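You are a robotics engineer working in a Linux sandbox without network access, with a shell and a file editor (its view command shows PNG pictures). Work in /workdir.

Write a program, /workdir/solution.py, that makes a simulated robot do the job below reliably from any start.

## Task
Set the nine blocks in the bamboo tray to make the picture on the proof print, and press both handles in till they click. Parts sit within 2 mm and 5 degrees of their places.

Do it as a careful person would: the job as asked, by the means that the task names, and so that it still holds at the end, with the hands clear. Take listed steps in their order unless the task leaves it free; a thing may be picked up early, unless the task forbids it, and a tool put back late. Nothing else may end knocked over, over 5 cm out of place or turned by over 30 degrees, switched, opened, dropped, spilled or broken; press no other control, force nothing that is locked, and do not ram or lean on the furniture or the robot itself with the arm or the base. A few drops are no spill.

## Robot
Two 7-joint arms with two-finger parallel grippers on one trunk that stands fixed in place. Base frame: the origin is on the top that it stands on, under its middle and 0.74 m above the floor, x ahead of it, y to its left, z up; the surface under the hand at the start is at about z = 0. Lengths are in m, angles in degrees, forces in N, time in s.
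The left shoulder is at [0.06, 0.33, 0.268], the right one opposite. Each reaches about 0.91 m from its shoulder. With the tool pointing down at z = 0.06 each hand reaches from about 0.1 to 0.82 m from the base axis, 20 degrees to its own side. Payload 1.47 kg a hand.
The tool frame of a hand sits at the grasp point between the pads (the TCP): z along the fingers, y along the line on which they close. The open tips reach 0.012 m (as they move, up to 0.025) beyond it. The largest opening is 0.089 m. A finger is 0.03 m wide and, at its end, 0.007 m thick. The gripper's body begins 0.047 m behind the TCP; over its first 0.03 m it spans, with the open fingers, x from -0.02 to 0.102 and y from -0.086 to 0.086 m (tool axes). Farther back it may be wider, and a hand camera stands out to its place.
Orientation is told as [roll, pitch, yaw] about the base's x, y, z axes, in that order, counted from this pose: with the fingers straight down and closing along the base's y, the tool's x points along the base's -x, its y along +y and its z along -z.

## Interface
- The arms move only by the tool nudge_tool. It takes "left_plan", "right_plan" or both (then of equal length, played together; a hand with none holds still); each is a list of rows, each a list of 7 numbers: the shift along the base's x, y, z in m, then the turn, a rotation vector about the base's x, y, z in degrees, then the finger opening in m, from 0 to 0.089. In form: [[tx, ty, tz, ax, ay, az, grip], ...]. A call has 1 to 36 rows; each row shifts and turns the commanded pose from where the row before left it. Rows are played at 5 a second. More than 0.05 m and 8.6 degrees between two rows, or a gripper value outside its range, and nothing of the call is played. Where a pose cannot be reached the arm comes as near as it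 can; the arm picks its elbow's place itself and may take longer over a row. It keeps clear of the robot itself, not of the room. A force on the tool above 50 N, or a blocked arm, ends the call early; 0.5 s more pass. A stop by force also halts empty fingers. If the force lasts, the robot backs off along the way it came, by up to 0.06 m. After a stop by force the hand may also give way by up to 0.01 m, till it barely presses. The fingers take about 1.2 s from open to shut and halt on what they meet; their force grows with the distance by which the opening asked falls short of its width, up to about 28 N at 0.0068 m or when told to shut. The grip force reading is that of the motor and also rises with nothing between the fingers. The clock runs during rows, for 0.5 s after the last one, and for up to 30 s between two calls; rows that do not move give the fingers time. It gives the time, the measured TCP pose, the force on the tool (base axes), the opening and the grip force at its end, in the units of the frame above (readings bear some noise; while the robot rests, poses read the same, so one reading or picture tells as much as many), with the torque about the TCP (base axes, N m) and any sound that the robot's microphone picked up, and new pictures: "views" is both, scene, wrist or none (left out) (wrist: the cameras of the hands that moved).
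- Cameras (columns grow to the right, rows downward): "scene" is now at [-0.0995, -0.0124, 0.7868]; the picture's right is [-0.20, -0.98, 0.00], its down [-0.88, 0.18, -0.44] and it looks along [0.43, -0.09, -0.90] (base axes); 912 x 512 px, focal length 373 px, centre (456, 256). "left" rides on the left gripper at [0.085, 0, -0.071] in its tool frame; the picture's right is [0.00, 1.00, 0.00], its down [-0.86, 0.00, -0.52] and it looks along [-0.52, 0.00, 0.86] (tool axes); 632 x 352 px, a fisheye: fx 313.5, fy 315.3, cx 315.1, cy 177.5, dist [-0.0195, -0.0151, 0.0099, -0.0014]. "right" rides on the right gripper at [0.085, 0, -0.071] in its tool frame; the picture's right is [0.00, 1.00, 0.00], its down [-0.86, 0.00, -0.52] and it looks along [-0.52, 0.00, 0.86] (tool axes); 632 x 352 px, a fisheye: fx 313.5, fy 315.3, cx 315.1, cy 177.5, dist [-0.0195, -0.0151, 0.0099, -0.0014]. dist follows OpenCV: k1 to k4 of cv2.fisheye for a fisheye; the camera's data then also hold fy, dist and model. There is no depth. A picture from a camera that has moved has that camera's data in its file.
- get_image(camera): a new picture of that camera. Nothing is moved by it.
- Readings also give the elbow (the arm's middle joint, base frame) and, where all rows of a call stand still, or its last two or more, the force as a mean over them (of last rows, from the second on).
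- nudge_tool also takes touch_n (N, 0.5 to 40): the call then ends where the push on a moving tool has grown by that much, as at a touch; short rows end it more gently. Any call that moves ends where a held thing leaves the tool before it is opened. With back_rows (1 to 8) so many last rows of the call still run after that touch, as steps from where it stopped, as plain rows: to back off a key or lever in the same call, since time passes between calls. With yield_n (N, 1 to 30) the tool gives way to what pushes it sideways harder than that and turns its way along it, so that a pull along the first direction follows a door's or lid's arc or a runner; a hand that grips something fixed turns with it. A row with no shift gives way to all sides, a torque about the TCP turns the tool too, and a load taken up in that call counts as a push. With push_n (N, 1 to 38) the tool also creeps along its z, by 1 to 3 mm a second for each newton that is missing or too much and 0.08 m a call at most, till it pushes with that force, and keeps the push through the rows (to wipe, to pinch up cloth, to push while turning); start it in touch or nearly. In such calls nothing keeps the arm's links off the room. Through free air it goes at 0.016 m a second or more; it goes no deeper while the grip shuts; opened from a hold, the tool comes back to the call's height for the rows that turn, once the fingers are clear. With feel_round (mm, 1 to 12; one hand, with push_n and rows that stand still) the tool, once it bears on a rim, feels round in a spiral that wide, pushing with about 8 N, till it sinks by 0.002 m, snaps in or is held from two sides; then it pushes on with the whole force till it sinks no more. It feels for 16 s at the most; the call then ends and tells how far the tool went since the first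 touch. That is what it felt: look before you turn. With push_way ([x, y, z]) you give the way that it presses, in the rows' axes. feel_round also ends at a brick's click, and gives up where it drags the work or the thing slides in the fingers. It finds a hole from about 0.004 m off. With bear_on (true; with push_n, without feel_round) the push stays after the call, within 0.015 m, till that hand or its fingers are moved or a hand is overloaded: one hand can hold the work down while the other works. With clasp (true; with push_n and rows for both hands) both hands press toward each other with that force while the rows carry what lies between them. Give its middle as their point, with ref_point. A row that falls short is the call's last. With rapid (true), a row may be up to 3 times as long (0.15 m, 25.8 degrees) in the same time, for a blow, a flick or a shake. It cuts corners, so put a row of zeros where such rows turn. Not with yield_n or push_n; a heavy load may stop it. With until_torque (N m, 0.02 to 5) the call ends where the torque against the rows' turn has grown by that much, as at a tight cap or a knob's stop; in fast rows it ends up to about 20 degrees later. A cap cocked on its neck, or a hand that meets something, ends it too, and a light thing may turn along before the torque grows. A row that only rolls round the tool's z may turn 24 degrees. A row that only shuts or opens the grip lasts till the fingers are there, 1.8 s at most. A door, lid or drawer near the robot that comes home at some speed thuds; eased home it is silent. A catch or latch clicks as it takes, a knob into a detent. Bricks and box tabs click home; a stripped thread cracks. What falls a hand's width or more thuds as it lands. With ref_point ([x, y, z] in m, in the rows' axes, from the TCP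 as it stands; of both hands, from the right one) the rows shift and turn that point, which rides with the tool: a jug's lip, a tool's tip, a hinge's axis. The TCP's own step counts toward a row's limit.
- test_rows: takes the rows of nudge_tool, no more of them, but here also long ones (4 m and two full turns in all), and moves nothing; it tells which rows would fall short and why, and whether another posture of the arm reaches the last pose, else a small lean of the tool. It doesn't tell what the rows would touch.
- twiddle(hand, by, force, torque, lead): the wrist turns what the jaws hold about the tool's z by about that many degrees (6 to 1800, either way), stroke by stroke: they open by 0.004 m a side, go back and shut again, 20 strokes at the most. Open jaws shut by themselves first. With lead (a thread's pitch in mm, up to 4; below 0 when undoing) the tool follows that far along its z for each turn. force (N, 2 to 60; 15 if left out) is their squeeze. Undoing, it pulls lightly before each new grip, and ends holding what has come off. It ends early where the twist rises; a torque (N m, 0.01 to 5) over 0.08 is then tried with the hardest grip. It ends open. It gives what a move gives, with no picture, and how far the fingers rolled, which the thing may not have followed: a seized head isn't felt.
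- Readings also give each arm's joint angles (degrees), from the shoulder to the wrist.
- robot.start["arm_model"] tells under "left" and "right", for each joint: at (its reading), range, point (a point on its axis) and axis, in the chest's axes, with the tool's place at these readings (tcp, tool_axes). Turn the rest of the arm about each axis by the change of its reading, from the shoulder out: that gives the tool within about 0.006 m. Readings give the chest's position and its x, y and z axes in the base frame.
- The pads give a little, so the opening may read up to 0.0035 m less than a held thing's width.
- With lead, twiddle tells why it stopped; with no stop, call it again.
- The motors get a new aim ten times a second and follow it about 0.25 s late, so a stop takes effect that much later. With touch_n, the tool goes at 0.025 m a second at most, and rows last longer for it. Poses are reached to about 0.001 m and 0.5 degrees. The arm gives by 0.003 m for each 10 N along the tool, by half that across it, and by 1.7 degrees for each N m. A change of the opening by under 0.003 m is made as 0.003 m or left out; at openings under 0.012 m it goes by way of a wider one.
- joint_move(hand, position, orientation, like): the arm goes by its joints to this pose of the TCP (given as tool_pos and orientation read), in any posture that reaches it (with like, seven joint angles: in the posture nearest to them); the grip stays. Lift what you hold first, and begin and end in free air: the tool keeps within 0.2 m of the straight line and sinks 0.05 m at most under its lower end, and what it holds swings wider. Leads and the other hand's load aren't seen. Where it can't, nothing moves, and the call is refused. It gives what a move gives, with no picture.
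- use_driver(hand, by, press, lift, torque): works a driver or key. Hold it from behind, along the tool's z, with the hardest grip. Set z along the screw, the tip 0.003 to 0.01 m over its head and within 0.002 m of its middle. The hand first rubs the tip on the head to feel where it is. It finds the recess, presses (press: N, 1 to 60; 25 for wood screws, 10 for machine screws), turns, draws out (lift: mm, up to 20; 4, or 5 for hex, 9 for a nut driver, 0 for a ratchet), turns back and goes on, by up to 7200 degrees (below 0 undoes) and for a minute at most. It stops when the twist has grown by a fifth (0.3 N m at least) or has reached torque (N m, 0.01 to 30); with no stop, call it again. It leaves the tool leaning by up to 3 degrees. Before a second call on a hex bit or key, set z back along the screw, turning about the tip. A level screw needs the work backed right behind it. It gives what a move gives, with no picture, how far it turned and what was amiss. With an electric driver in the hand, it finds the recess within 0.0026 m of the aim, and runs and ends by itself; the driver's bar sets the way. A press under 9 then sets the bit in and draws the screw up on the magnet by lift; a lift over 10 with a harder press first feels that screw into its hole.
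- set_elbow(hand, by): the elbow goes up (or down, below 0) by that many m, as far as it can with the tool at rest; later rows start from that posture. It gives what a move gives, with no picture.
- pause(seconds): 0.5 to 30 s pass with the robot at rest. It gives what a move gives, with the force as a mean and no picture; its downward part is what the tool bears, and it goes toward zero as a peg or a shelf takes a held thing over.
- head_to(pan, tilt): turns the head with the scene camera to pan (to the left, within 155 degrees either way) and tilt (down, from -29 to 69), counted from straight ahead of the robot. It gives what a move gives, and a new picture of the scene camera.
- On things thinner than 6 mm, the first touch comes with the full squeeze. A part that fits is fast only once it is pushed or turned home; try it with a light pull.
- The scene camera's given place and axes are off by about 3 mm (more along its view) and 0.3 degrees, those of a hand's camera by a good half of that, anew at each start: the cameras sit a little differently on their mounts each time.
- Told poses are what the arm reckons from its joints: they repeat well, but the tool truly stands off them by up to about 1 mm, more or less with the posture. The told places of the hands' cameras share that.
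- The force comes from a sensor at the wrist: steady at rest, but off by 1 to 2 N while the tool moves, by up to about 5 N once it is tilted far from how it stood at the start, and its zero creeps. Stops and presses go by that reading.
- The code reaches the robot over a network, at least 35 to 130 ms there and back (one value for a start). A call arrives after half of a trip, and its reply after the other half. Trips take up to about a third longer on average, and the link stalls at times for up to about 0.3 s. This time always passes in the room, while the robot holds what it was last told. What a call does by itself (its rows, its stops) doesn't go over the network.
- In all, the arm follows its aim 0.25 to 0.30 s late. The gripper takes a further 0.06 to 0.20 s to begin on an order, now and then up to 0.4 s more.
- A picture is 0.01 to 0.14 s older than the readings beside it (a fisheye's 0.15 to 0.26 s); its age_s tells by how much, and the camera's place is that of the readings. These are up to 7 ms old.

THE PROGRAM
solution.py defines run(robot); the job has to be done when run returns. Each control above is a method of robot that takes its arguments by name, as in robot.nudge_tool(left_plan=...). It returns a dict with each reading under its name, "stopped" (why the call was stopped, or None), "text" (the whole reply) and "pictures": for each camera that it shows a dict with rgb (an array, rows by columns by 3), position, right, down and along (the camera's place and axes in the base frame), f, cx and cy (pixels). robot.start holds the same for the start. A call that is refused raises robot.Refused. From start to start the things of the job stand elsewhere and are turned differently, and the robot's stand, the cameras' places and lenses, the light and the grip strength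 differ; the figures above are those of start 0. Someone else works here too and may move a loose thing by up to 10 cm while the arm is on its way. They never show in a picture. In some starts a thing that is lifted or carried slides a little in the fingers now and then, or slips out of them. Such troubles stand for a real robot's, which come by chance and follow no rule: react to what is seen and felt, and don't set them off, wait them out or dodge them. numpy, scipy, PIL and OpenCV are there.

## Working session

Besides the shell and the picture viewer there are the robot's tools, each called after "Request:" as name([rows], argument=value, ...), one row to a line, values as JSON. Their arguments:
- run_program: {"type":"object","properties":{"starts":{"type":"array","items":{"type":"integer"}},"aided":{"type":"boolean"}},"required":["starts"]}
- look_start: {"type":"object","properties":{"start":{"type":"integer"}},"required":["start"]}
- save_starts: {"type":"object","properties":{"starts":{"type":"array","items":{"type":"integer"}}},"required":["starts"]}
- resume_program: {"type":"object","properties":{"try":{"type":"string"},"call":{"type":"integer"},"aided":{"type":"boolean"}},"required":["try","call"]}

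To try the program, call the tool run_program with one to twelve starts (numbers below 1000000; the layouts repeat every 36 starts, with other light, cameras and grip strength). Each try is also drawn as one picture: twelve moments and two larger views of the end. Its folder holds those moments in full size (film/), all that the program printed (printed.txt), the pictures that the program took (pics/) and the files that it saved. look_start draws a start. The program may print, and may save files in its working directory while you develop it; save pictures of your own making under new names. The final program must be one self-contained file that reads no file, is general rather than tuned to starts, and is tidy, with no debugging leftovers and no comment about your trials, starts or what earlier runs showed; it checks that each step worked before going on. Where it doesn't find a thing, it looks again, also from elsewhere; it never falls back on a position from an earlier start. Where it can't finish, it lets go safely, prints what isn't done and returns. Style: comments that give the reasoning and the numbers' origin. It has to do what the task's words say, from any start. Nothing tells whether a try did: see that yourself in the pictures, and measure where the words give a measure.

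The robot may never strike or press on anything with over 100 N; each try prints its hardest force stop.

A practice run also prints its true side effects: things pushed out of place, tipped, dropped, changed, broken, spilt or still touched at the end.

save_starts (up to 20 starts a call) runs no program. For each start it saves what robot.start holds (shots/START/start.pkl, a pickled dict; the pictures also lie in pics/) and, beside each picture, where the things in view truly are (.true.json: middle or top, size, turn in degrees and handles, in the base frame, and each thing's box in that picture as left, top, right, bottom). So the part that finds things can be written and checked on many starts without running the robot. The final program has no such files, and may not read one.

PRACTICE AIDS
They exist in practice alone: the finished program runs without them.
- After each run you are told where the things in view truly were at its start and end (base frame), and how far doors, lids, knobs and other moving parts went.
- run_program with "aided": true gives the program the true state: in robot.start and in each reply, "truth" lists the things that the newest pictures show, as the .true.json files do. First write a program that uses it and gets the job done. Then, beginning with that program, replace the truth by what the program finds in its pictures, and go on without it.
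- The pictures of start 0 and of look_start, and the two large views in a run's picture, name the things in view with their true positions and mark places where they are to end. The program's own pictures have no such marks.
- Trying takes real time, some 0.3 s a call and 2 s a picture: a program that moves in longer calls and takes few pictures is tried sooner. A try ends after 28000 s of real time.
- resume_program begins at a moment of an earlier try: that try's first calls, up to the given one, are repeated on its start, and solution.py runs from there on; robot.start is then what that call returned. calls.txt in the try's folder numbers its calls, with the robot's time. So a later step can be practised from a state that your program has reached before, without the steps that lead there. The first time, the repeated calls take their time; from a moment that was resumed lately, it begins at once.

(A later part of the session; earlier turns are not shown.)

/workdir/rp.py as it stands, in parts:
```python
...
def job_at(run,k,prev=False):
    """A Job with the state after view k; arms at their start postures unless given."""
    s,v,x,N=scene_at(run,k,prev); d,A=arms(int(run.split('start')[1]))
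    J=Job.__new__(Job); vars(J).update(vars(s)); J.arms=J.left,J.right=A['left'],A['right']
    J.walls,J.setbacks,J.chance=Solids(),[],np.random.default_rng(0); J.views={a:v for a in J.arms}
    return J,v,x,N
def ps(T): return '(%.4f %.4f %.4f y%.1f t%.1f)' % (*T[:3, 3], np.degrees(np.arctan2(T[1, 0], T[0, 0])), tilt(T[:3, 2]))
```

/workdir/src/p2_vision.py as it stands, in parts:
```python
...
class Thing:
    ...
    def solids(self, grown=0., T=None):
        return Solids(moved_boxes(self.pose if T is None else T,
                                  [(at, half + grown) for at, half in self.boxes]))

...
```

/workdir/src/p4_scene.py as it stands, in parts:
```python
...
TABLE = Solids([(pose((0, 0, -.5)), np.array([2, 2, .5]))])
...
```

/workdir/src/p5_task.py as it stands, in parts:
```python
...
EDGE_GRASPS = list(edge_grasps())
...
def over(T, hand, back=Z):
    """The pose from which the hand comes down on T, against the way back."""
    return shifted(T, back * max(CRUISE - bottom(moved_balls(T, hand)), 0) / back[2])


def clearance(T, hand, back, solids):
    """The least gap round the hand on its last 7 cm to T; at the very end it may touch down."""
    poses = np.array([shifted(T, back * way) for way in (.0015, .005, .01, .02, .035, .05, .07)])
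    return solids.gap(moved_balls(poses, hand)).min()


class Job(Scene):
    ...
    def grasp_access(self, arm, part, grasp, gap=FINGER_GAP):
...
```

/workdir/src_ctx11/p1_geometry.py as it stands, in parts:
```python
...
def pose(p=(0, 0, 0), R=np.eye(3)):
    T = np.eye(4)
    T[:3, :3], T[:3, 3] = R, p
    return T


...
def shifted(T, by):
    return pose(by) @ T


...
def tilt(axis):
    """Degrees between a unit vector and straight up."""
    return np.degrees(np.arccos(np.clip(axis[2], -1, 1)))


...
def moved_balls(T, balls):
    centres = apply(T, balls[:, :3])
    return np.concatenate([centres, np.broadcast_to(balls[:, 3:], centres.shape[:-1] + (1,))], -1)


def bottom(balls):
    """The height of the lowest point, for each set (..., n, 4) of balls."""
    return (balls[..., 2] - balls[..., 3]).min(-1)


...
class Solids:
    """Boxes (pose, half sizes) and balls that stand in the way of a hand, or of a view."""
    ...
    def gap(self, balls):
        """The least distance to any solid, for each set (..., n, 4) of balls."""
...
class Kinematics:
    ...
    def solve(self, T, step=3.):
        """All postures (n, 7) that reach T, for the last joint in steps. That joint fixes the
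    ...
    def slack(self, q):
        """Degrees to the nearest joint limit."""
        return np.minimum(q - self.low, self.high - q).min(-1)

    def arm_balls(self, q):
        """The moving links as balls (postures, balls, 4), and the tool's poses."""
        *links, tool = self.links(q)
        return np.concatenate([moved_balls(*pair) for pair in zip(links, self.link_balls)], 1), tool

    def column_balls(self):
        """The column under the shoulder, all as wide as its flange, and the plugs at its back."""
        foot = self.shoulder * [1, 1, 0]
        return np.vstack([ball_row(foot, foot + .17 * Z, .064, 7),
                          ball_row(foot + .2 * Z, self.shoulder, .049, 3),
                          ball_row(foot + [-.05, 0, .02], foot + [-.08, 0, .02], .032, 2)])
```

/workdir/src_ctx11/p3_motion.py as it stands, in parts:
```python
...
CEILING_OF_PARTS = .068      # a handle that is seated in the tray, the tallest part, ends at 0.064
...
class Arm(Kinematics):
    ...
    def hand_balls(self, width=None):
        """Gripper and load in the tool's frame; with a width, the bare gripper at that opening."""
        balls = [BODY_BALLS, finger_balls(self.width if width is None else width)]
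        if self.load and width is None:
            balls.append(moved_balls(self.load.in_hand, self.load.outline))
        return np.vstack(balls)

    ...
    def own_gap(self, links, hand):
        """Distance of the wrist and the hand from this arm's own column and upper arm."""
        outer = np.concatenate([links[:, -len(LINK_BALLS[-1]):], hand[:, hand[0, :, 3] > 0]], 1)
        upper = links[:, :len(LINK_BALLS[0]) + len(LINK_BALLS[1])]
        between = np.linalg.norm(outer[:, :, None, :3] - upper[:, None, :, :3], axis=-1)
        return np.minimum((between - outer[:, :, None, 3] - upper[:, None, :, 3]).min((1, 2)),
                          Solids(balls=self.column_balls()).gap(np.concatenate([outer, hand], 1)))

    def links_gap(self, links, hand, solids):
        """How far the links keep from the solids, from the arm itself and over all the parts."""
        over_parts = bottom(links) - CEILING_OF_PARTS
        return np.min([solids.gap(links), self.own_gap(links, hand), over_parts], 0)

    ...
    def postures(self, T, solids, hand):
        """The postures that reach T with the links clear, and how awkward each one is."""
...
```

```bash
cd /workdir; for s in 14 30; do echo "#### $s"; grep -v 'touch z\|OFF\|in hand' runs/047_start$s/log.txt | sed -n '/STOOD/,$p' | grep 'STOOD\|TROUBLE\|back\|LOST\|REFUSED\|CALL\|print\|ASIDE\|END\|DRAG' | cut -c1-190 | uniq -f1 -c | head -50; done
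```

```text
#### 14
      1  197.8 STOOD [('blue p', [0.52, -0.162, 0.022], 59), ('green ', [0.367, -0.194, 0.034], 90), ('purple', [0.342, 0.355, 0.015], 23)]
      1  259.8 view 28 call 132 right eye [0.293 0.001 0.491] 3.2s found print(0.5690 -0.0529 0.1253 y-79.7 t59.8) found tray(0.3145 -0.0001 0.0264 y-90.0 t0.3)err -0.5 -0.1 -0.6 yaw -0.0 tilt 0 MOV
      1  463.2   TROUBLE no clear way for the right arm
      1  498.8 view 61 call 255 right eye [ 0.282 -0.44   0.295] 5.4s found back(0.3680 -0.1931 0.0339 y90.5 t89.8)err 1.0 0.9 -0.1 yaw -13.5 tilt 90
      1  498.8 == PICK back
      1  498.8   TROUBLE the block that does not lie face up is nowhere to be seen
      1  509.2 view 62 call 258 right eye [ 0.423 -0.291  0.296] 1.3s found back(0.3676 -0.1924 0.0341 y95.6 t89.0)err 0.6 1.6 0.1 yaw -8.4 tilt 90
      1  509.2 == PICK back
      1  509.2   TROUBLE the block that does not lie face up is nowhere to be seen
      1  514.4 view 63 call 261 right eye [ 0.475 -0.224  0.296] 1.1s found back(0.3671 -0.1923 0.0340 y90.9 t89.8)err 0.1 1.7 -0.0 yaw -13.1 tilt 90
      1  514.4 == PICK back
      1  514.4   TROUBLE the block that does not lie face up is nowhere to be seen
      1  519.1 view 64 call 264 right eye [ 0.434 -0.102  0.295] 1.0s found back(0.3663 -0.1925 0.0340 y160.8 t89.9)err -0.7 1.5 -0.0 yaw 56.8 tilt 90
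      1  519.1 == PICK back
      1  519.1   TROUBLE the block that does not lie face up is nowhere to be seen
      1  523.3 view 65 call 267 right eye [ 0.477 -0.207  0.296] 1.1s found back(0.3667 -0.1926 0.0340 y-166.8 t90.0)err -0.3 1.4 0.0 yaw 89.2 tilt 90
      1  523.3 == PICK back
      1  523.3   TROUBLE the block that does not lie face up is nowhere to be seen
      1  542.1 view 68 call 276 right eye [ 0.217 -0.057  0.296] 6.6s found back(0.3673 -0.1938 0.0342 y-11.9 t90.1)err 0.3 0.2 0.2 yaw 64.1 tilt 90
      1  542.1 == PICK back
      1  542.1   TROUBLE the block that does not lie face up is nowhere to be seen
      1  552.6 view 69 call 279 right eye [ 0.279 -0.124  0.296] 0.8s found back(0.3674 -0.1939 0.0338 y-81.3 t90.5)err 0.4 0.1 -0.2 yaw -5.3 tilt 90
      1  552.6 == PICK back
      1  552.6   TROUBLE the block that does not lie face up is nowhere to be seen
      1  557.6 view 70 call 282 right eye [ 0.364 -0.082  0.296] 1.1s found back(0.3663 -0.1930 0.0344 y-42.1 t90.6)err -0.7 1.0 0.4 yaw 33.9 tilt 90
      1  557.6 == PICK back
      1  557.6   TROUBLE the block that does not lie face up is nowhere to be seen
      1  562.3 view 71 call 285 right eye [ 0.298 -0.104  0.295] 0.9s found back(0.3669 -0.1938 0.0339 y-22.8 t90.3)err -0.1 0.2 -0.1 yaw 53.2 tilt 90
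      3  902.8   TROUBLE the block in row 1, column 1 is nowhere to be seen
      2  902.8   TROUBLE the block in row 2, column 1 is nowhere to be seen
      1  906.5 == PICK back
      1  906.5   TROUBLE the block that does not lie face up is nowhere to be seen
      1  917.8 view 109 call 550 right eye [ 0.368 -0.305  0.295] 1.0s found back(0.3682 -0.1926 0.0339 y-32.8 t90.3)err 1.2 1.4 -0.1 yaw 43.2 tilt 90
      1  917.8 == PICK back
      1  917.8   TROUBLE the block that does not lie face up is nowhere to be seen
      1  922.4 view 110 call 553 right eye [ 0.317 -0.292  0.296] 1.1s found back(0.3678 -0.1933 0.0343 y-16.3 t90.1)err 0.8 0.7 0.3 yaw 59.7 tilt 90
      1  922.4 == PICK back
      1  922.4   TROUBLE the block that does not lie face up is nowhere to be seen
      1  927.1 view 111 call 556 right eye [ 0.276 -0.257  0.295] 1.2s found back(0.3674 -0.1943 0.0343 y-0.4 t90.1)err 0.4 -0.3 0.3 yaw 75.6 tilt 90
      1  927.1 == PICK back
      1  927.1   TROUBLE the block that does not lie face up is nowhere to be seen
      1  932.3 view 112 call 559 right eye [ 0.259 -0.168  0.295] 1.2s found back(0.3676 -0.1934 0.0342 y-125.8 t90.3)err 0.6 0.6 0.2 yaw -49.8 tilt 90
      1  932.3 == PICK back
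      1  932.3   TROUBLE the block that does not lie face up is nowhere to be seen
      1  937.9 view 113 call 562 right eye [ 0.386 -0.084  0.296] 1.1s found back(0.3674 -0.1919 0.0342 y115.6 t89.3)err 0.4 2.1 0.2 yaw 11.6 tilt 90
      1  937.9 == PICK back
      1  937.9   TROUBLE the block that does not lie face up is nowhere to be seen
      1  943.1 view 114 call 565 right eye [ 0.309 -0.098  0.297] 1.4s found back(0.3676 -0.1925 0.0339 y-69.5 t90.3)err 0.6 1.5 -0.1 yaw 6.5 tilt 90
      1  943.1 == PICK back
      1  943.1   TROUBLE the block that does not lie face up is nowhere to be seen
#### 30
      1  176.7 STOOD [('green ', [0.42, -0.372, 0.023], 90), ('purple', [0.471, -0.084, 0.022], 59)]
      1  179.6 view 15 call 91 left eye [0.208 0.297 0.475] 6.7s found print(0.5450 -0.0003 0.1246 y-94.2 t59.9)
      1  346.4   TROUBLE no clear way for the right arm
      1  375.7 view 40 call 182 right eye [ 0.294 -0.442  0.292] 5.2s found back(0.4181 -0.3724 0.0231 y171.1 t89.9)err -1.9 -0.4 0.1 yaw -41.9 tilt 90
      1  375.7 == PICK back
      1  375.7   TROUBLE the block that does not lie face up is nowhere to be seen
      1  384.7 view 41 call 185 right eye [ 0.454 -0.479  0.292] 1.3s found back(0.4190 -0.3730 0.0232 y-25.1 t90.8)err -1.0 -1.0 0.2 yaw -58.1 tilt 90
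      1  384.7 == PICK back
      1  384.7   TROUBLE the block that does not lie face up is nowhere to be seen
      1  389.5 view 42 call 188 right eye [ 0.517 -0.428  0.292] 1.5s found back(0.4194 -0.3737 0.0232 y59.9 t89.7)err -0.6 -1.7 0.2 yaw 26.9 tilt 90
      1  389.5 == PICK back
      1  389.5   TROUBLE the block that does not lie face up is nowhere to be seen
      1  394.3 view 43 call 191 right eye [ 0.495 -0.293  0.293] 1.2s found back(0.4195 -0.3737 0.0231 y-36.3 t90.1)err -0.5 -1.7 0.1 yaw -69.3 tilt 90
      1  394.3 == PICK back
      1  394.3   TROUBLE the block that does not lie face up is nowhere to be seen
      1  399.3 view 44 call 194 right eye [ 0.481 -0.28   0.292] 1.1s found back(0.4202 -0.3737 0.0231 y-144.8 t90.0)err 0.2 -1.7 0.1 yaw 2.2 tilt 90
      1  399.3 == PICK back
      1  399.3   TROUBLE the block that does not lie face up is nowhere to be seen
      1  404.6 view 45 call 197 right eye [ 0.418 -0.264  0.293] 1.0s found back(0.4193 -0.3735 0.0229 y150.4 t89.6)err -0.7 -1.5 -0.1 yaw -62.6 tilt 90
      1  404.6 == PICK back
      1  404.6   TROUBLE the block that does not lie face up is nowhere to be seen
      1  409.3 view 46 call 200 right eye [ 0.388 -0.271  0.294] 0.9s found back(0.4184 -0.3730 0.0232 y162.3 t89.6)err -1.6 -1.0 0.2 yaw -50.7 tilt 90
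      1  409.3 == PICK back
      1  409.3   TROUBLE the block that does not lie face up is nowhere to be seen
      1  414.0 view 47 call 203 right eye [ 0.529 -0.391  0.292] 1.3s found back(0.4187 -0.3732 0.0227 y173.5 t89.9)err -1.3 -1.2 -0.3 yaw -39.5 tilt 90
      1  414.0 == PICK back
      1  414.0   TROUBLE the block that does not lie face up is nowhere to be seen
      1  418.5 view 48 call 206 right eye [ 0.497 -0.297  0.293] 1.0s found back(0.4187 -0.3730 0.0231 y-71.0 t90.3)err -1.3 -1.0 0.1 yaw 76.0 tilt 90
      1  478.7 view 55 call 248 right eye [ 0.256 -0.255  0.134] 1.1s LOST blue
      1  481.5   TROUBLE the block in row 1, column 1 is nowhere to be seen
      1  607.2   CALL 337 joint_move [] stopped (left hand): the held thing left the tool; the commanded pose is now the measured one [0.2564, 0.0215, 0.1101] [0.2697, -0.36, 0.4004]
      1  607.2   TROUBLE the block in row 3, column 3 slipped out of the fingers
      1  733.1   TROUBLE the block in row 2, column 2 cannot be seated from this grasp
      1  733.1   SET ASIDE red
      1  770.2   TROUBLE the block in row 2, column 2 cannot be seated from this grasp
      1  770.2   SET ASIDE red
      2  887.1   TROUBLE the block in row 2, column 1 is nowhere to be seen
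      2  887.1   TROUBLE the block in row 3, column 2 is nowhere to be seen
      1  890.5 == PICK back
      1  890.5   TROUBLE the block that does not lie face up is nowhere to be seen
      1  901.6 view 94 call 523 right eye [ 0.34  -0.452  0.292] 0.6s found back(0.4187 -0.3724 0.0229 y-53.4 t90.2)err -1.3 -0.4 -0.1 yaw -86.4 tilt 90
      1  901.6 == PICK back
      1  901.6   TROUBLE the block that does not lie face up is nowhere to be seen
      1  905.5 view 95 call 526 right eye [ 0.317 -0.422  0.292] 0.8s found back(0.4192 -0.3719 0.0233 y14.8 t90.1)err -0.8 0.1 0.3 yaw -18.2 tilt 90
      1  905.5 == PICK back
      1  905.5   TROUBLE the block that does not lie face up is nowhere to be seen
      1  910.8 view 96 call 530 right eye [ 0.361 -0.281  0.294] 0.5s found back(0.4189 -0.3718 0.0231 y-89.3 t90.2)err -1.1 0.2 0.1 yaw 57.7 tilt 90
      1  910.8 == PICK back
      1  910.8   TROUBLE the block that does not lie face up is nowhere to be seen
      1  914.4 view 97 call 533 right eye [ 0.311 -0.346  0.293] 0.6s found back(0.4187 -0.3718 0.0232 y-107.2 t90.2)err -1.3 0.2 0.2 yaw 39.8 tilt 90
```

```bash
cd /workdir && export OMP_NUM_THREADS=1 && cat > t_y3.py <<'EOF'
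from rp import *
for run,k in (('047_start14',63),('047_start30',42)):
    J,v,x,N=job_at(run,k); b=J.back; print(run,ps(b.pose),b.missing, np.round(b.pose[:3,2],2))
    for g in EDGE_GRASPS:
        T=b.pose@g.at
        if tilt(-T[:3,2])>=55: continue
        for arm in J.arms:
            hand=arm.hand_balls(g.opening); back=-T[:3,2]
            room=J.room(arm,True); tall=Solids(room.boxes[1:],np.vstack([room.balls,arm.column_balls()]))
            each={n:round(1e3*clearance(T,hand,back,t.solids())) for n,t in N.items() if t.pose is not None and t is not b and not t.missing}
            above=over(T,hand,back)
            print('  ',arm.side,'tilt %.0f'%tilt(back),np.round(back,2),'camx',np.round(T[2,0],2),'table %.0f'%(1e3*clearance(T,hand,back,TABLE)),{n:c for n,c in each.items() if c<4},'wide %.0f'%(1e3*clearance(shifted(T,.015*back),hand,back,tall)),'postures',len(arm.postures(T,room,hand)[0]),len(arm.postures(above,room,hand)[0]),len(J.grasp_access(arm,b,g)[0]))
EOF
python3 t_y3.py; for s in 10 25 5 21; do echo "#### $s"; sed -n '/STOOD/,$p' runs/047_start$s/log.txt | grep 'STOOD\|close_on.*back\|END' | cut -c1-330; done
```

```text
047_start14 (0.3671 -0.1923 0.0340 y104.0 t89.8) False [0.97 0.24 0.  ]
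   left tilt 48 [0.72 0.18 0.67] camx -0.74 table 23 {'print': -14, 'blue': -5} wide -24 postures 20 0 0
   right tilt 48 [0.72 0.18 0.67] camx -0.74 table 23 {'print': -14, 'blue': -5} wide -24 postures 55 0 0
   left tilt 48 [0.72 0.18 0.67] camx 0.74 table 35 {} wide 17 postures 20 0 0
   right tilt 48 [0.72 0.18 0.67] camx 0.74 table 35 {} wide 17 postures 46 0 0
   left tilt 48 [-0.72 -0.18  0.67] camx -0.75 table 22 {} wide 51 postures 27 0 0
   right tilt 48 [-0.72 -0.18  0.67] camx -0.75 table 22 {} wide 51 postures 42 0 0
   left tilt 48 [-0.72 -0.18  0.67] camx 0.75 table 35 {} wide 51 postures 27 0 0
   right tilt 48 [-0.72 -0.18  0.67] camx 0.75 table 35 {} wide 51 postures 36 0 0
047_start30 (0.4194 -0.3737 0.0232 y122.6 t89.7) False [0.84 0.54 0.  ]
   left tilt 48 [0.62 0.4  0.67] camx -0.74 table 13 {} wide 59 postures 0 0 0
   right tilt 48 [0.62 0.4  0.67] camx -0.74 table 13 {} wide 59 postures 51 29 27
   left tilt 48 [0.62 0.4  0.67] camx 0.74 table 24 {} wide 59 postures 0 0 0
   right tilt 48 [0.62 0.4  0.67] camx 0.74 table 24 {} wide 59 postures 40 20 18
   left tilt 48 [-0.63 -0.4   0.67] camx -0.75 table 11 {} wide 131 postures 0 0 0
   right tilt 48 [-0.63 -0.4   0.67] camx -0.75 table 11 {} wide 131 postures 196 96 10
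   left tilt 48 [-0.63 -0.4   0.67] camx 0.75 table 24 {} wide 131 postures 0 0 0
   right tilt 48 [-0.63 -0.4   0.67] camx 0.75 table 24 {} wide 131 postures 201 101 50
#### 10
 214.6 STOOD [('orange', [0.362, 0.373, 0.023], 90), ('pink p', [0.51, 0.122, 0.022], 59)]
 551.4   close_on left back (0.3615 0.3718 0.0230 y41.6 t89.7) err -0.5 -1.2 -0.0 yaw 37.6 tilt 90 cost 0 yaw -0 lean 42 at [0.    0.024 0.023] open 0.060
 589.5   close_on left back (0.2912 0.1810 0.0176 y29.9 t1.5) err 0.2 -1.0 0.6 yaw 89.9 tilt 180 cost 0 yaw 90 lean 0 at [0.    0.    0.022] open 0.060
 621.3   close_on right back (0.3794 0.0990 0.2027 y-168.0 t89.8) err 0.4 -0.0 -1.3 yaw -44.0 tilt 90 cost 0 yaw 0 lean 180 at [ 0.     0.    -0.022] open 0.062
1325.0   close_on left back (0.5085 0.1212 0.0232 y-94.4 t61.3) err -1.5 -0.8 1.2 yaw -0.4 tilt 59 cost 0 yaw 180 lean 42 at [0.    0.024 0.023] open 0.060
1852.6 END views 164 real 1678 {'no clear way for left arm': 1, 'block that does not lie face u': 2, 'joint_move was refused: it fou': 1, 'block slipped out of fingers': 1, 'no finger can get at block': 1, 'no clear way for right arm': 5, 'block is nowhere to be seen': 1}
#### 25
 355.8 STOOD [('red pi', [0.509, -0.035, 0.022], 60), ('pink p', [0.36, 0.354, 0.023], 90)]
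 745.5   close_on left back (0.3605 0.3533 0.0232 y44.1 t90.0) err 0.5 -0.7 0.2 yaw -54.9 tilt 90 cost 0 yaw -0 lean 42 at [0.    0.024 0.023] open 0.060
 779.7   close_on left back (0.3630 0.3429 0.0234 y-30.5 t88.8) err 1.0 -0.1 0.4 yaw 51.5 tilt 90 cost 0 yaw 180 lean 42 at [0.    0.024 0.023] open 0.060
 827.9   close_on right back (0.3703 -0.3187 0.0173 y-0.8 t0.4) err 0.3 0.3 0.3 yaw -89.8 tilt 180 cost 0 yaw 90 lean 0 at [0.    0.    0.022] open 0.060
 854.5   close_on left back (0.3805 -0.0984 0.1764 y-90.1 t90.4) err 0.5 0.6 -0.6 yaw 89.9 tilt 89 cost 0 yaw 0 lean 180 at [ 0.     0.    -0.022] open 0.062
1576.9   close_on left back (0.5111 -0.0352 0.0232 y-89.4 t60.0) err 1.1 -0.2 1.2 yaw -2.4 tilt 58 cost 0 yaw -0 lean 42 at [0.    0.024 0.023] open 0.060
2075.7 END views 184 real 1708 {'a finger landed on something b': 1, 'there is no room to lay block ': 6, 'joint_move was refused: it fou': 1, 'block slipped out of fingers': 1, 'no finger can get at block': 2, 'left arm did not come out as p': 1, 'block is nowhere to be seen': 1}
#### 5
 173.0 STOOD [('green ', [0.512, -0.304, 0.022], 59), ('pink p', [0.491, 0.116, 0.023], 90)]
 547.3   close_on left back (0.4915 0.1177 0.0232 y-95.1 t90.0) err 0.5 1.7 0.2 yaw -3.1 tilt 90 cost 0 yaw 180 lean 42 at [0.    0.024 0.023] open 0.060
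 599.1   close_on right back (0.3073 -0.4009 0.0172 y-0.0 t0.8) err 0.3 -0.9 0.2 yaw 90.0 tilt 180 cost 0 yaw 180 lean 0 at [0.    0.    0.022] open 0.060
 645.9   close_on right back (0.3087 -0.4006 0.0175 y60.0 t0.8) err -0.3 -1.6 0.5 yaw -90.0 tilt 180 cost 0 yaw 90 lean 0 at [0.    0.    0.022] open 0.060
 682.1   close_on left back (0.3799 0.0016 0.2025 y-87.9 t90.0) err -0.1 0.6 -1.5 yaw -4.9 tilt 89 cost 0 yaw 0 lean 180 at [ 0.     0.    -0.022] open 0.062
 743.3   close_on left back (0.4297 0.0269 0.0251 y40.5 t16.6) err -1.3 -0.1 -3.9 yaw 1.5 tilt 163 cost 0 yaw -0 lean 0 at [0.    0.    0.022] open 0.060
 770.3   close_on right back (0.3815 -0.0986 0.1775 y-91.9 t89.1) err 0.5 -0.6 -0.5 yaw 88.1 tilt 90 cost 0 yaw -90 lean 180 at [ 0.     0.    -0.023] open 0.062
1880.2   close_on right back (0.5115 -0.3047 0.0224 y-95.5 t55.9) err -1.5 -0.7 0.4 yaw -89.5 tilt 57 cost 0 yaw 180 lean 42 at [0.    0.024 0.023] open 0.060
2402.2 END views 236 real 2389 {'no clear way for right arm': 1, 'there is no room to lay block ': 3, 'block that does not lie face u': 1, 'joint_move was refused: it fou': 4, 'hands could not get at block': 1, 'no finger can get at block': 3, 'there is no room to take block': 1, 'block is nowhere to be seen': 1, 'right arm did 
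#### 21
 290.5 STOOD [('yellow', [0.227, -0.281, 0.023], 90), ('orange', [0.529, 0.013, 0.022], 59)]
 589.5   close_on right back (0.2264 -0.2810 0.0232 y20.9 t90.3) err -0.6 0.0 0.2 yaw 33.9 tilt 90 cost 0 yaw -0 lean 42 at [0.    0.024 0.023] open 0.060
 622.0   close_on right back (0.2295 -0.2703 0.0230 y63.7 t90.2) err -0.5 -0.3 -0.0 yaw 76.7 tilt 90 cost 0 yaw -0 lean 42 at [0.    0.024 0.023] open 0.060
 891.0   close_on left back (0.2317 -0.2575 0.0235 y43.9 t90.5) err -0.3 1.5 0.5 yaw 56.9 tilt 90 cost 0 yaw -0 lean 42 at [0.    0.024 0.023] open 0.060
2077.8   close_on right back (0.5278 0.0132 0.0230 y-87.6 t59.0) err -2.2 0.2 1.0 yaw -89.6 tilt 58 cost 0 yaw 180 lean 42 at [0.    0.024 0.023] open 0.060
2567.9 END views 247 real 2416 {'no clear way for left arm': 5, 'joint_move was refused: it fou': 3, 'no clear way for right arm': 3, 'block is nowhere to be seen': 3, 'there is no room to lay block ': 6, 'block that does not lie face u': 2, 'block does not go in': 1, 'no finger can get at block': 9}
```

```bash
cd /workdir && export OMP_NUM_THREADS=1 && cat > t_y4.py <<'EOF'
from rp import *
J,v,x,N=job_at('047_start14',63); b=J.back; arm=J.right
for g in EDGE_GRASPS:
    T=b.pose@g.at
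    if tilt(-T[:3,2])>=55: continue
    hand=arm.hand_balls(g.opening); back=-T[:3,2]; room=J.room(arm,True); above=over(T,hand,back)
    for P in (T,above):
        q=arm.solve(P,4); q=q[arm.slack(q)>5]
        if len(q):
            L=arm.arm_balls(q)[0]; H=np.broadcast_to(moved_balls(P,hand),(len(q),*hand.shape))
            print(P[:3,3],len(q),'room %.3f own %.3f over %.3f'%(room.gap(L).max(),arm.own_gap(L,H).max(),(bottom(L)-CEILING_OF_PARTS).max()), 'all %.3f'%arm.links_gap(L,H,room).max())
        else: print(P[:3,3],0)
EOF
python3 t_y4.py; grep -B3 'no finger can' runs/047_start21/log.txt | cut -c1-150 | head -24; grep 'INSPECT\|PROUD' runs/047_start21/log.txt | cut -c1-150
```

```text
[ 0.39  -0.187  0.058] 57 room 0.013 own 0.259 over 0.062 all 0.013
[ 0.457 -0.17   0.121] 53 room -0.013 own 0.259 over 0.125 all -0.013
[ 0.39  -0.187  0.058] 48 room 0.013 own 0.259 over 0.062 all 0.013
[ 0.445 -0.173  0.109] 46 room -0.011 own 0.230 over 0.113 all -0.011
[ 0.344 -0.198  0.058] 66 room 0.129 own 0.035 over 0.061 all 0.035
[ 0.275 -0.215  0.121] 0
[ 0.344 -0.198  0.058] 58 room 0.129 own 0.035 over 0.061 all 0.035
[ 0.289 -0.212  0.109] 0
1319.0 == PICK orange
1322.7 view 139 call 779 left eye [0.413 0.014 0.3  ] 0.6s found orange(0.5232 0.0142 0.0144 y-178.2 t22.0)err -5.8 1.2 -7.6 yaw -0.2 tilt 59
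1322.7   DRAG orange (0.5232 0.0142 0.0144 y-178.2 t22.0) err -5.8 1.2 -7.6 yaw -0.2 tilt 59
1322.7   TROUBLE no finger can get at the block in row 2, column 3
1322.7 == PICK orange
1338.7 view 140 call 783 left eye [ 0.413 -0.018  0.299] 0.2s found orange(0.5235 0.0136 0.0163 y-176.3 t22.3)err -5.5 0.6 -5.7 yaw 1.7 tilt 59
1338.7   DRAG orange (0.5235 0.0136 0.0163 y-176.3 t22.3) err -5.5 0.6 -5.7 yaw 1.7 tilt 59
1338.7   TROUBLE no finger can get at the block in row 2, column 3
--
1522.1 view 158 call 870 left eye [ 0.436 -0.094  0.3  ] 1.0s found orange(0.5209 0.0114 0.0134 y-153.5 t13.6)err -9.1 -1.6 -8.6 yaw 24.5 tilt 58
1527.9 view 159 call 873 left eye [ 0.407 -0.002  0.299] 0.5s found orange(0.5267 0.0106 0.0157 y-154.7 t17.6)err -3.3 -2.4 -6.3 yaw 23.3 tilt 58
1527.9   DRAG orange (0.5267 0.0106 0.0157 y-154.7 t17.6) err -3.3 -2.4 -6.3 yaw 23.3 tilt 58
1527.9   TROUBLE no finger can get at the block in row 2, column 3
--
1585.9 view 166 call 897 left eye [0.53  0.328 0.299] 3.5s
1593.3 view 167 call 900 left eye [ 0.209 -0.098  0.3  ] 0.4s MOVED 6 board(0.3550 -0.1583 0.0210 y-87.7 t0.0) found orange(0.5239 0.0123 0.0146 y-159
1593.3   DRAG orange (0.5239 0.0123 0.0146 y-159.3 t16.1) err -6.1 -0.7 -7.4 yaw 18.7 tilt 58
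1593.3   TROUBLE no finger can get at the block in row 2, column 3
--
1618.8 view 170 call 910 left eye [ 0.514 -0.014  0.299] 3.0s
1626.4 view 171 call 913 left eye [ 0.322 -0.164  0.299] 1.2s found orange(0.5266 0.0135 0.0192 y-162.3 t26.1)err -3.4 0.5 -2.8 yaw 15.7 tilt 58
1626.4   DRAG orange (0.5266 0.0135 0.0192 y-162.3 t26.1) err -3.4 0.5 -2.8 yaw 15.7 tilt 58
1626.4   TROUBLE no finger can get at the block in row 2, column 3
--
1834.3 == INSPECT
1845.3   PROUD []
2159.8 == INSPECT
2258.4   PROUD [ 0.5  0.1  0.   0.3  0.2 -0.1  0.4  0.1  0.3]
2460.2 == INSPECT
2561.7   PROUD [ 0.6  0.4  0.3  0.4  0.3  0.1  0.2  0.1 -0.2]
```

```bash
cd /workdir; ls; wc -l src/*; cat final.sh mk.sh
```

```text
build.py
dev.py
e11.py
e12.py
e13.py
e14.py
e15.py
e16.py
ed.py
exp0.py
exp1.py
exp10.py
exp11.py
exp146.py
exp2.py
exp3.py
exp4.py
exp5.py
exp6.py
exp7.py
exp8.py
exp9.py
exp_edge.py
exp_edge2.py
exp_res.py
explib.py
final.sh
final_ctx10.py
final_ctx11.py
geo.py
lib0.py
mk.sh
mont.py
pics
probe.py
rp.py
runs
s.png
sheet.py
shots
solution.py
src
src_ctx10a
src_ctx11
src_ctx3
src_ctx4
src_ctx5
src_ctx6
src_ctx7
src_ctx8
src_ctx9
src_pre_tidy
st.py
start0
survey.py
survey2.py
sv.py
t_all.py
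t_b1.py
t_b2.py
t_b3.py
t_c1.py
t_c2.py
t_c3.py
t_carve.py
t_cast.py
t_f1.py
t_f2.py
t_f3.py
t_h1.py
t_h2.py
t_kin.py
t_motion.py
t_o.py
t_plan.py
t_print.py
t_rect.py
t_rep.py
t_s.py
t_s2.py
t_s3.py
t_steep.py
t_steep2.py
t_y.py
t_y2.py
t_y3.py
t_y4.py
tmp
vt.py
   340 src/p1_geometry.py
   763 src/p2_vision.py
   270 src/p3_motion.py
   381 src/p4_scene.py
   676 src/p5_task.py
  2430 total
python3 build.py solution.py src/p1_geometry.py src/p2_vision.py src/p3_motion.py src/p4_scene.py src/p5_task.py && python3 -c "import ast;ast.parse(open(\"solution.py\").read())"
python3 build.py solution.py src/p1_geometry.py src/p2_vision.py src/p3_motion.py src/p4_scene.py src/p5_task.py dev.py $1 && python3 -c "import ast;ast.parse(open('solution.py').read())"
```

```bash
cd /workdir; cat src/p4_scene.py
```

```text
# ------------------------------------------------------------------------------------------
# Keeping track of what lies where
# ------------------------------------------------------------------------------------------
TABLE = Solids([(pose((0, 0, -.5)), np.array([2, 2, .5]))])
# What a thing can rest on in the tray: the floors of pockets and holes, the ribs between the
# pockets, and the rims. Each is given as x, y, the height of its top, and half sizes in x and y.
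TRAY_FLOORS = [(0, 0, -POCKET_DEPTH, .09, .09), (0, 0, -LOOSE_DEPTH, .12, .09)]
TRAY_RIBS = [rib for s in (-1, 1) for rib in (
    (s * PITCH / 2, 0, 0, .0045, .09), (0, s * PITCH / 2, 0, .09, .0045),
    (0, s * .091, 0, .12, .0055), (s * .0925, 0, 0, .007, .09), (s * HOLE_X, 0, 0, .013, .028))]
TRAY_SUPPORTS = [(pose((x, y, top - .005)), np.array([dx, dy, .005]))
                 for x, y, top, dx, dy in TRAY_FLOORS + TRAY_RIBS]
PARKED = np.array([.27, .36, .40])       # of the left hand: high, and over its own side
# Patches of the table that together take in all that the hands can reach, from right to left.
PATCHES = [(.30, -.33), (.45, -.45), (.08, -.17), (.33, -.05), (.30, .22), (.08, .15), (.42, .36)]
MORE_PATCHES = [(.15, -.52), (.52, -.20), (.15, 0), (.50, .10), (.15, .45), (-.05, -.17),
                (-.05, .17)]


def tile_middle(row, column):
    return np.array([(column - 1) * TILE, (1 - row) * TILE, 0])


class Scene(Mover):
    def __init__(self, robot):
        super().__init__(robot)
        self.print, self.tray, self.board = Print(), make_tray(), make_board()
        self.tiles, self.handles, self.back = {}, [Handle(1), Handle(2)], Back()
        self.edges_too = False               # whether blocks are looked for on their edges
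        # Less the margins of note_walls, this is the room that the arms start in.
        self.table, self.walls = lattice((0, .5), (-.56, .56)), Solids()
        self.setbacks = []                   # (arm, tool pose) at which something went wrong
        self.chance = np.random.default_rng(0)               # makes each new try a little different
        self.gains, self.offsets, self.views = {}, {}, {}    # of each hand's camera
        for arm in self.arms:
            picture = robot.start['pictures'][arm.side]
            self.gains[arm] = white_balance(picture['rgb'])
            self.offsets[arm] = mount_error(View(picture), arm.tool)
            self.take_in(arm, picture)

    @property
    def blocks(self):
        return [self.tiles[place] for place in sorted(self.tiles)]

    @property
    def things(self):
        return [self.print, self.tray, self.board, *self.blocks, *self.handles, self.back]

    # -- what is in the way ---------------------------------------------------------------
    def parts(self, *but):
        """All things, where they were last seen. The face-down block is one of the missing ones."""
        but += tuple(block for block in self.blocks if block.missing and self.back in but)
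        return sum((thing.solids() for thing in self.things
                    if thing.pose is not None and thing not in but), Solids())

    def screens(self, but=None):
        """What may hide a thing. The tray is taken smaller, so that it doesn't hide what touches
        it; what hides the tray from within is its own cargo."""
        return sum((thing.solids(-.004 * (thing is self.tray)) for thing in self.things
                    if not thing.missing and thing not in (but, self.board)
                    and (thing.seat is None or but is not self.tray)), Solids())

    def supports(self):
        """What things rest on, drawn in by the error of its place, and clear of the pegs' holes."""
        boxes = []
        if not self.board.missing:
            (holder, _), (board, _) = self.board.solids().boxes
            boxes += [(holder, HOLDER - (.003, .026, 0)), (holder @ pose(-PEG_LENGTH * Z), HOLDER),
                      (board, BOARD - (.003, .003, 0))]
        if not self.tray.missing:
            boxes += moved_boxes(self.tray.pose, TRAY_SUPPORTS)
            boxes += [(block.pose, BLOCK - (.003, .003, 0)) for block in self.blocks
                      if block.seat is not None]
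        return TABLE + Solids(boxes)

    def room(self, arm, other_parked=False):
        """All that stands higher than the parts, the other arm included. The robot keeps some
        35 mm between its arms of its own accord, so a planned way has to as well."""
        other = self.other(arm)
        room = TABLE + self.walls + MAST + Solids(balls=other.column_balls())
        if self.print.pose is not None:
            room += self.print.solids(.005)
        if other_parked and not self.parked(other):
            return room + Solids(balls=[*PARKED * (1, other.outward, 1) + .14 * Z, .13])
        room += other.solids(.035 - ARM_GAP)
        return room + other.load.solids() if other.load else room

    def own_screens(self, arm, T):
        """The parts of the robot that can block a camera's sight, with its tool at T."""
        fingers = [(at, half + .002) for at, half in finger_boxes(arm.width)]
        linkage = finger_balls(arm.width)
        balls = [moved_balls(T, linkage[linkage[:, 3] > 0]),
                 self.left.column_balls(), self.right.column_balls()]
        return MAST + Solids(moved_boxes(T, fingers), np.vstack(balls))

    # -- pictures -------------------------------------------------------------------------
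    def snap(self, arm):
        """A picture from where the hand is. It is up to 0.26 s old, hence the pause."""
        self.call('pause', seconds=.5)
        return self.take_in(arm, self.robot.get_image(camera=arm.side)['pictures'][arm.side])

    def take_in(self, arm, picture):
        blocked = (self.own_screens(arm, arm.tool) + self.other(arm).solids()
                   + Solids(balls=arm.arm_balls(arm.q)[0][0]))
        view = self.views[arm] = View(picture, self.gains[arm], self.offsets[arm], blocked)
        self.study(view)
        if view.eye[2] > .25:
            self.note_walls(view)
        return view

    def study(self, view):
        """Check all that should be in the picture, and search it for all that is missing."""
        @functools.cache
        def top():
            """At about the height of a block's face on the board; drawn only for a search."""
            return TopView(view, .022, Solids() if self.print.missing else self.print.solids())

        for thing in (self.print, self.tray, self.board):
            if not self.follow(thing, view):
                self.choose(thing, view, thing.guesses(view, top()), .008)
        if self.board.missing:       # the parts' distance is told by what they lie on
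            return
        lost = [block for block in self.blocks if not self.follow(block, view)]
        patches = painted_patches(view, top(), self.back, self.supports()) if lost else []
        for block, guesses in block_guesses(view, patches, lost).items():
            self.choose(block, view, guesses, .005)
        # A block that shows nowhere may lie on its face, or stand on its edge.
        wanted = any(block.missing for block in lost) or self.back.in_hand is not None
        if not (wanted and self.follow(self.back, view)):
            self.back.pose, self.back.missing, self.back.blur = None, True, np.inf
            self.choose(self.back, view, self.back_guesses(view, patches) if wanted else [], .005)
        for handle in [handle for handle in self.handles if not self.follow(handle, view)]:
            self.choose(handle, view, handle.guesses(view, top()), .005)

    def back_guesses(self, view, patches):
        """One that leans on the print doesn't stand out as a patch, so all its foot is tried."""
        guesses = self.back.guesses(view, patches)
        if self.edges_too:
            foot = lattice(np.arange(-.13, .14, .02), [-1.5 * TILE], [2 * BLOCK[2]])
            places = np.vstack([apply(self.print.pose, foot)] + [T[:3, 3] for T in patches])
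            guesses += self.back.steep_guesses(view, places, self.screens(), self.supports())
        return guesses

    def follow(self, thing, view):
        """Fit a thing anew where it was; False if it has to be searched for."""
        if thing.seat is not None:
            thing.pose = self.tray.pose @ thing.seat
        if thing.seat is not None or thing.in_hand is not None:
            return True
        if thing.pose is None:
            return False
        outline = apply(thing.pose, thing.outline[:, :3])
        if view.pixel(thing.pose[:3, 3]) > FAR or not view.frames(outline).any():
            return not thing.missing
        T, quality, shown = self.check(thing, thing.pose, view, .004)
        if quality > thing.kept:
            self.accept(thing, T, view)
        elif thing in (self.print, self.board):      # kept clear of till they show elsewhere
            return shown < .4
        elif shown > .4 if thing is self.tray else shown > .8 and view.blur(T[:3, 3]) < SHARP:
            thing.missing = True
        return not thing.missing

    def check(self, thing, T, view, reach):
        return thing.check(T, view, self.screens(thing), self.supports(), reach)

    def choose(self, thing, view, guesses, reach):
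        """Take the best of the guesses, if it is good and no part like it is known to be there."""
        like = self.blocks if thing is self.back else self.handles if thing in self.handles else []
        taken = [apply(other.pose, other.heart) for other in like
                 if other is not thing and not other.missing]
        taken = view.project(np.reshape(taken, (-1, 3)))

        def good(T, quality, shown):
            heart = apply(T, thing.heart)
            gaps = np.linalg.norm(taken - view.project(heart), axis=1) * view.pixel(heart)
            near = view.pixel(T[:3, 3]) < FAR or thing is self.print
            return quality > thing.sure and shown > .25 and near and (gaps > .01).all()

        fits = [self.check(thing, T, view, reach) for T in guesses]
        if fits := [fit for fit in fits if good(*fit)]:
            self.accept(thing, best_fit(fits)[0], view)

    def accept(self, thing, T, view):
        """Take the pose over, unless it only repeats one from a much nearer view."""
        if thing is self.tray:
            # It looks the same both ways round: keep to one, at first the one that has the
            # picture's top away from the robot.
            upward = X if thing.pose is None else thing.pose[:3, 1]
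            T = T if T[:3, 1] @ upward >= 0 else T @ turn(Z, 180)
        if thing is self.board:
            T = levelled(T, HOLDER_TOP)
        large = thing in (self.print, self.tray, self.board)
        blur = view.pixel(T[:3, 3]) if large else view.blur(T[:3, 3])
        if blur < max(1.3 * thing.blur, .0009) or apart(T, thing.pose)[0] > 7 * blur:
            thing.pose, thing.blur = T, blur
        thing.missing, thing.seen_in = False, view

    def unread_tiles(self):
        return [place for place in itertools.product(range(3), repeat=2) if place not in self.tiles]

    def cut_tiles(self, view):
        """Learn each block's looks from its tile, where that is seen whole."""
        T, quality, _ = self.print.check(self.print.pose, view, Solids(), None, .004)
        for place in self.unread_tiles():
            points = apply(T, face_points(48, TILE / 2) + tile_middle(*place))
            if quality > self.print.kept and view.sees(points.reshape(-1, 3)).all():
                self.tiles[place] = Block(*place, view.sample(points))

    def note_walls(self, view):
        """Walls stand at the table's edges. So the arms keep over what has been seen to be
        table, within its nearest straight bounds to the right, ahead and to the left. They keep
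        short of those, since joint_move may stray from a planned way, the elbows most of all."""
        top = TopView(view, 0, self.screens())
        wood = (np.linalg.norm(chroma(blurred(top.rgb, 1)) - WOOD, axis=-1) < .08) & (top.seen > 0)
        wood = cv2.erode(np.uint8(wood), np.ones((5, 5)), borderValue=0) > 0
        points = np.vstack([self.table, top.points[wood][:, :2]])
        self.table, self.walls = cv2.convexHull(np.float32(points))[:, 0], Solids()
        for side, short in ((-90, .09), (0, .05), (90, .09)):
            frames = [flat(.25, .3 * np.sign(side), 0, side + angle) for angle in range(-15, 16)]
            extents = [((self.table - frame[:2, 3]) @ frame[:2, 0]).max() for frame in frames]
            wall = frames[np.argmin(extents)] @ pose((min(extents) - short + .5) * X)
            self.walls += Solids([(wall, np.array([.5, 2, 2]))])

    # -- getting about --------------------------------------------------------------------
    def shun(self, arm, T):
        """A cost for poses within some 3 cm and 14 degrees of a setback."""
        gaps = [apart(T, where) for which, where in self.setbacks if which is arm]
        return 400 * np.exp(-((np.reshape(gaps, (-1, 2)) / (.03, 14)) ** 2).sum(1)).sum()

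    def lowest(self, arm, T=None):
        return bottom(moved_balls(arm.tool if T is None else T, arm.hand_balls()))

    def lifted(self, arm, height):
        """The aim moved till the lowest point is that high, along the fingers if they are steep."""
        back = -arm.aim[:3, 2] if tilt(-arm.aim[:3, 2]) < 40 else Z
        return shifted(arm.aim, back * (height - self.lowest(arm)) / back[2])

    def rise(self, arm):
        """Draw the hand back, the way that its fingers point, till it is clear of the other
        hand and over all the parts."""
        other = self.other(arm)
        beside = other.solids() + (other.load.solids() if other.load else Solids())
        if beside.gap(moved_balls(arm.tool, arm.hand_balls())) < ARM_GAP:
            self.line(arm, arm.aim @ pose(-.07 * Z), .01, touch_n=15)
        if self.lowest(arm) < CRUISE - .005:
            self.line(arm, self.lifted(arm, CRUISE), .012)

    def go(self, arm, *poses, onward=lambda q: 0):
        """Bring the tool to the first pose, in a posture from which it can go on to the others.
        onward gives what postures will cost after that."""
        self.rise(arm)
        try:
            for tries in range(3):
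                room = self.room(arm)
                q, cost = arm.approach(poses, room, arm.hand_balls())
                if not len(q):
                    raise Trouble(f'the {arm.side} arm has no posture for it')
                cost += onward(q) + self.chance.uniform(0, 150 * tries, len(q))
                route = arm.route(q, cost, room)
                if len(route) == 2 and np.abs(route[1] - route[0]).max() < 15:
                    self.line(arm, poses[0])     # so short a way is as good as straight
                    break
                try:
                    self.swing(arm, route)
                    break
                except Trouble:
                    if tries == 2:
                        raise
            if apart(arm.tool, poses[0])[0] > .005:
                raise Trouble(f'the {arm.side} arm fell short')
        except Trouble:
            self.setbacks.append((arm, poses[0]))
            raise

    def parked(self, arm):
        return np.linalg.norm(arm.tool[:3, 3] - PARKED * (1, arm.outward, 1)) < .02

    def park(self, arm):
        if not self.parked(arm):
            self.rise(arm)
            room, hand, place = self.room(arm), arm.hand_balls(), PARKED * (1, arm.outward, 1)
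            poses = [flat(*place, yaw) @ pose(R=DOWN) for yaw in range(0, 360, 45)]
            costs = [arm.effort(*arm.postures(T, room, hand)) + self.shun(arm, T) for T in poses]
            self.go(arm, poses[np.argmin(costs)])

    def using(self, arm, point):
        """The cost of working there with this arm: the other one has to be parked, and a reach
        far across to its side is cramped."""
        return 80 * (not self.parked(self.other(arm))) + 800 * max(-arm.outward * point[1] - .05, 0)

    def viewpoints(self, arm, points, distance, directions):
        """The cost and the tool's pose for each view of the points from one of the directions."""
        middle, other = points.mean(0), self.other(arm)
        room, hand = self.room(arm, not other.load), arm.hand_balls()
        screens = Solids() if self.print.missing else self.print.solids(-.005)
        screens += other.solids() if other.load else Solids()
        for way, roll in itertools.product(directions, range(0, 360, 45)):
            right = unit(np.cross(Y, way))
            camera = pose(middle + distance * way, np.c_[right, np.cross(right, way), -way])
            # Aimed 8 degrees low, as the fingers fill the picture's lower part.
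            camera = camera @ turn(Z, roll) @ turn(X, -8)
            T = camera @ inv(MOUNT)
            balls = moved_balls(T, hand)
            if tilt(-T[:3, 2]) < 65 and room.gap(balls) > .02 and bottom(balls) > CRUISE:
                view = self.views[arm].changed(pose=camera, blocked=self.own_screens(arm, T))
                hidden = 1 - view.sees(points, screens).mean()
                yield (arm.effort(*arm.postures(T, room, hand)) + 1200 * hidden
                       + self.shun(arm, T) + self.using(arm, middle)), T

    def aim_camera(self, points, distance, directions):
        """Bring a free hand to where its camera sees the points, and return its arm; None if
        there is no such place. The next best places are much like the best, so they are skipped."""
        options = [(cost, arm, T) for arm in self.arms if not arm.load
                   for cost, T in self.viewpoints(arm, points, distance, directions)
                   if cost < np.inf]
        for _, arm, T in sorted(options, key=cost_of)[:12:4]:
            with contextlib.suppress(Trouble):
                if not self.other(arm).load:
                    self.park(self.other(arm))
                self.go(arm, T)
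                return arm
        return None

    def look_at(self, points, distance, directions=None):
        """Straight from above the lamps glare off the blocks, so a view leans by 22 degrees."""
        directions = directions or [
            apply(turn(Z, angle + self.chance.uniform(0, 60)) @ turn(Y, 22), Z)
            for angle in range(0, 360, 60)]
        arm = self.aim_camera(points, distance, directions)
        return arm and self.snap(arm)

    def look_over(self, x, y, distance=.33):
        return self.look_at(lattice(*[(-.07, 0, .07)] * 2, [.02]) + (x, y, 0), distance)

    def read_print(self):
        """Find the print and learn its tiles. The hands first go up to where they pass over it."""
        for arm in self.arms:
            self.line(arm, shifted(arm.tool, (.38 - arm.tool[2, 3]) * Z), .04)
        for angle, arm in itertools.product((0, 40, -80), self.arms):
            if self.print.missing:
                self.line(arm, pose(arm.aim[:3, 3], turn(Z, angle)[:3, :3] @ arm.aim[:3, :3]))
                self.snap(arm)
        for y in (0, .25, -.25):     # then from over the near half of the table, looking ahead
            if self.print.missing:
                ahead = lattice([.55], (y - .15, y + .15), (0, 2 * PRINT_HEIGHT))
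                self.look_at(ahead, .45, [apply(turn(Y, -35), Z)])
        corners = lattice(*[(-.6 * TILE, .6 * TILE)] * 2, [.002])
        for lean in (0, 15, -15, 0):
            if self.print.pose is not None and self.unread_tiles():
                points = np.vstack([tile_middle(*place) + corners for place in self.unread_tiles()])
                facing = (self.print.pose @ turn(Y, lean))[:3, 2]
                if view := self.look_at(apply(self.print.pose, points), .34, [facing]):
                    self.cut_tiles(view)
        if self.unread_tiles():
            raise Trouble('the proof print could not be read')

    def survey(self):
        for x, y in PATCHES:
            self.look_over(x, y)

    def search(self, thing):
        """Look where it was, from far enough to take in 10 cm all round; then everywhere."""
        places = PATCHES + MORE_PATCHES
        if thing.pose is not None:
            last = thing.pose[:2, 3]
            places = [last, last] + sorted(places, key=lambda place: np.linalg.norm(place - last))
        for place in places:
            # A block may be the one that lies face down, which is found in the search for it.
            face_down = thing is self.back or thing in self.blocks and not self.back.missing
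            if thing.missing and not face_down:
                self.look_over(*place, .3)

    def find(self, thing):
        """The search for a block on its edge is slow and less sure, so it comes last."""
        self.search(thing)
        if thing in self.blocks and thing.missing and self.back.missing:
            self.edges_too = True
            self.search(thing)
            self.edges_too = not self.back.missing
        return not thing.missing
```

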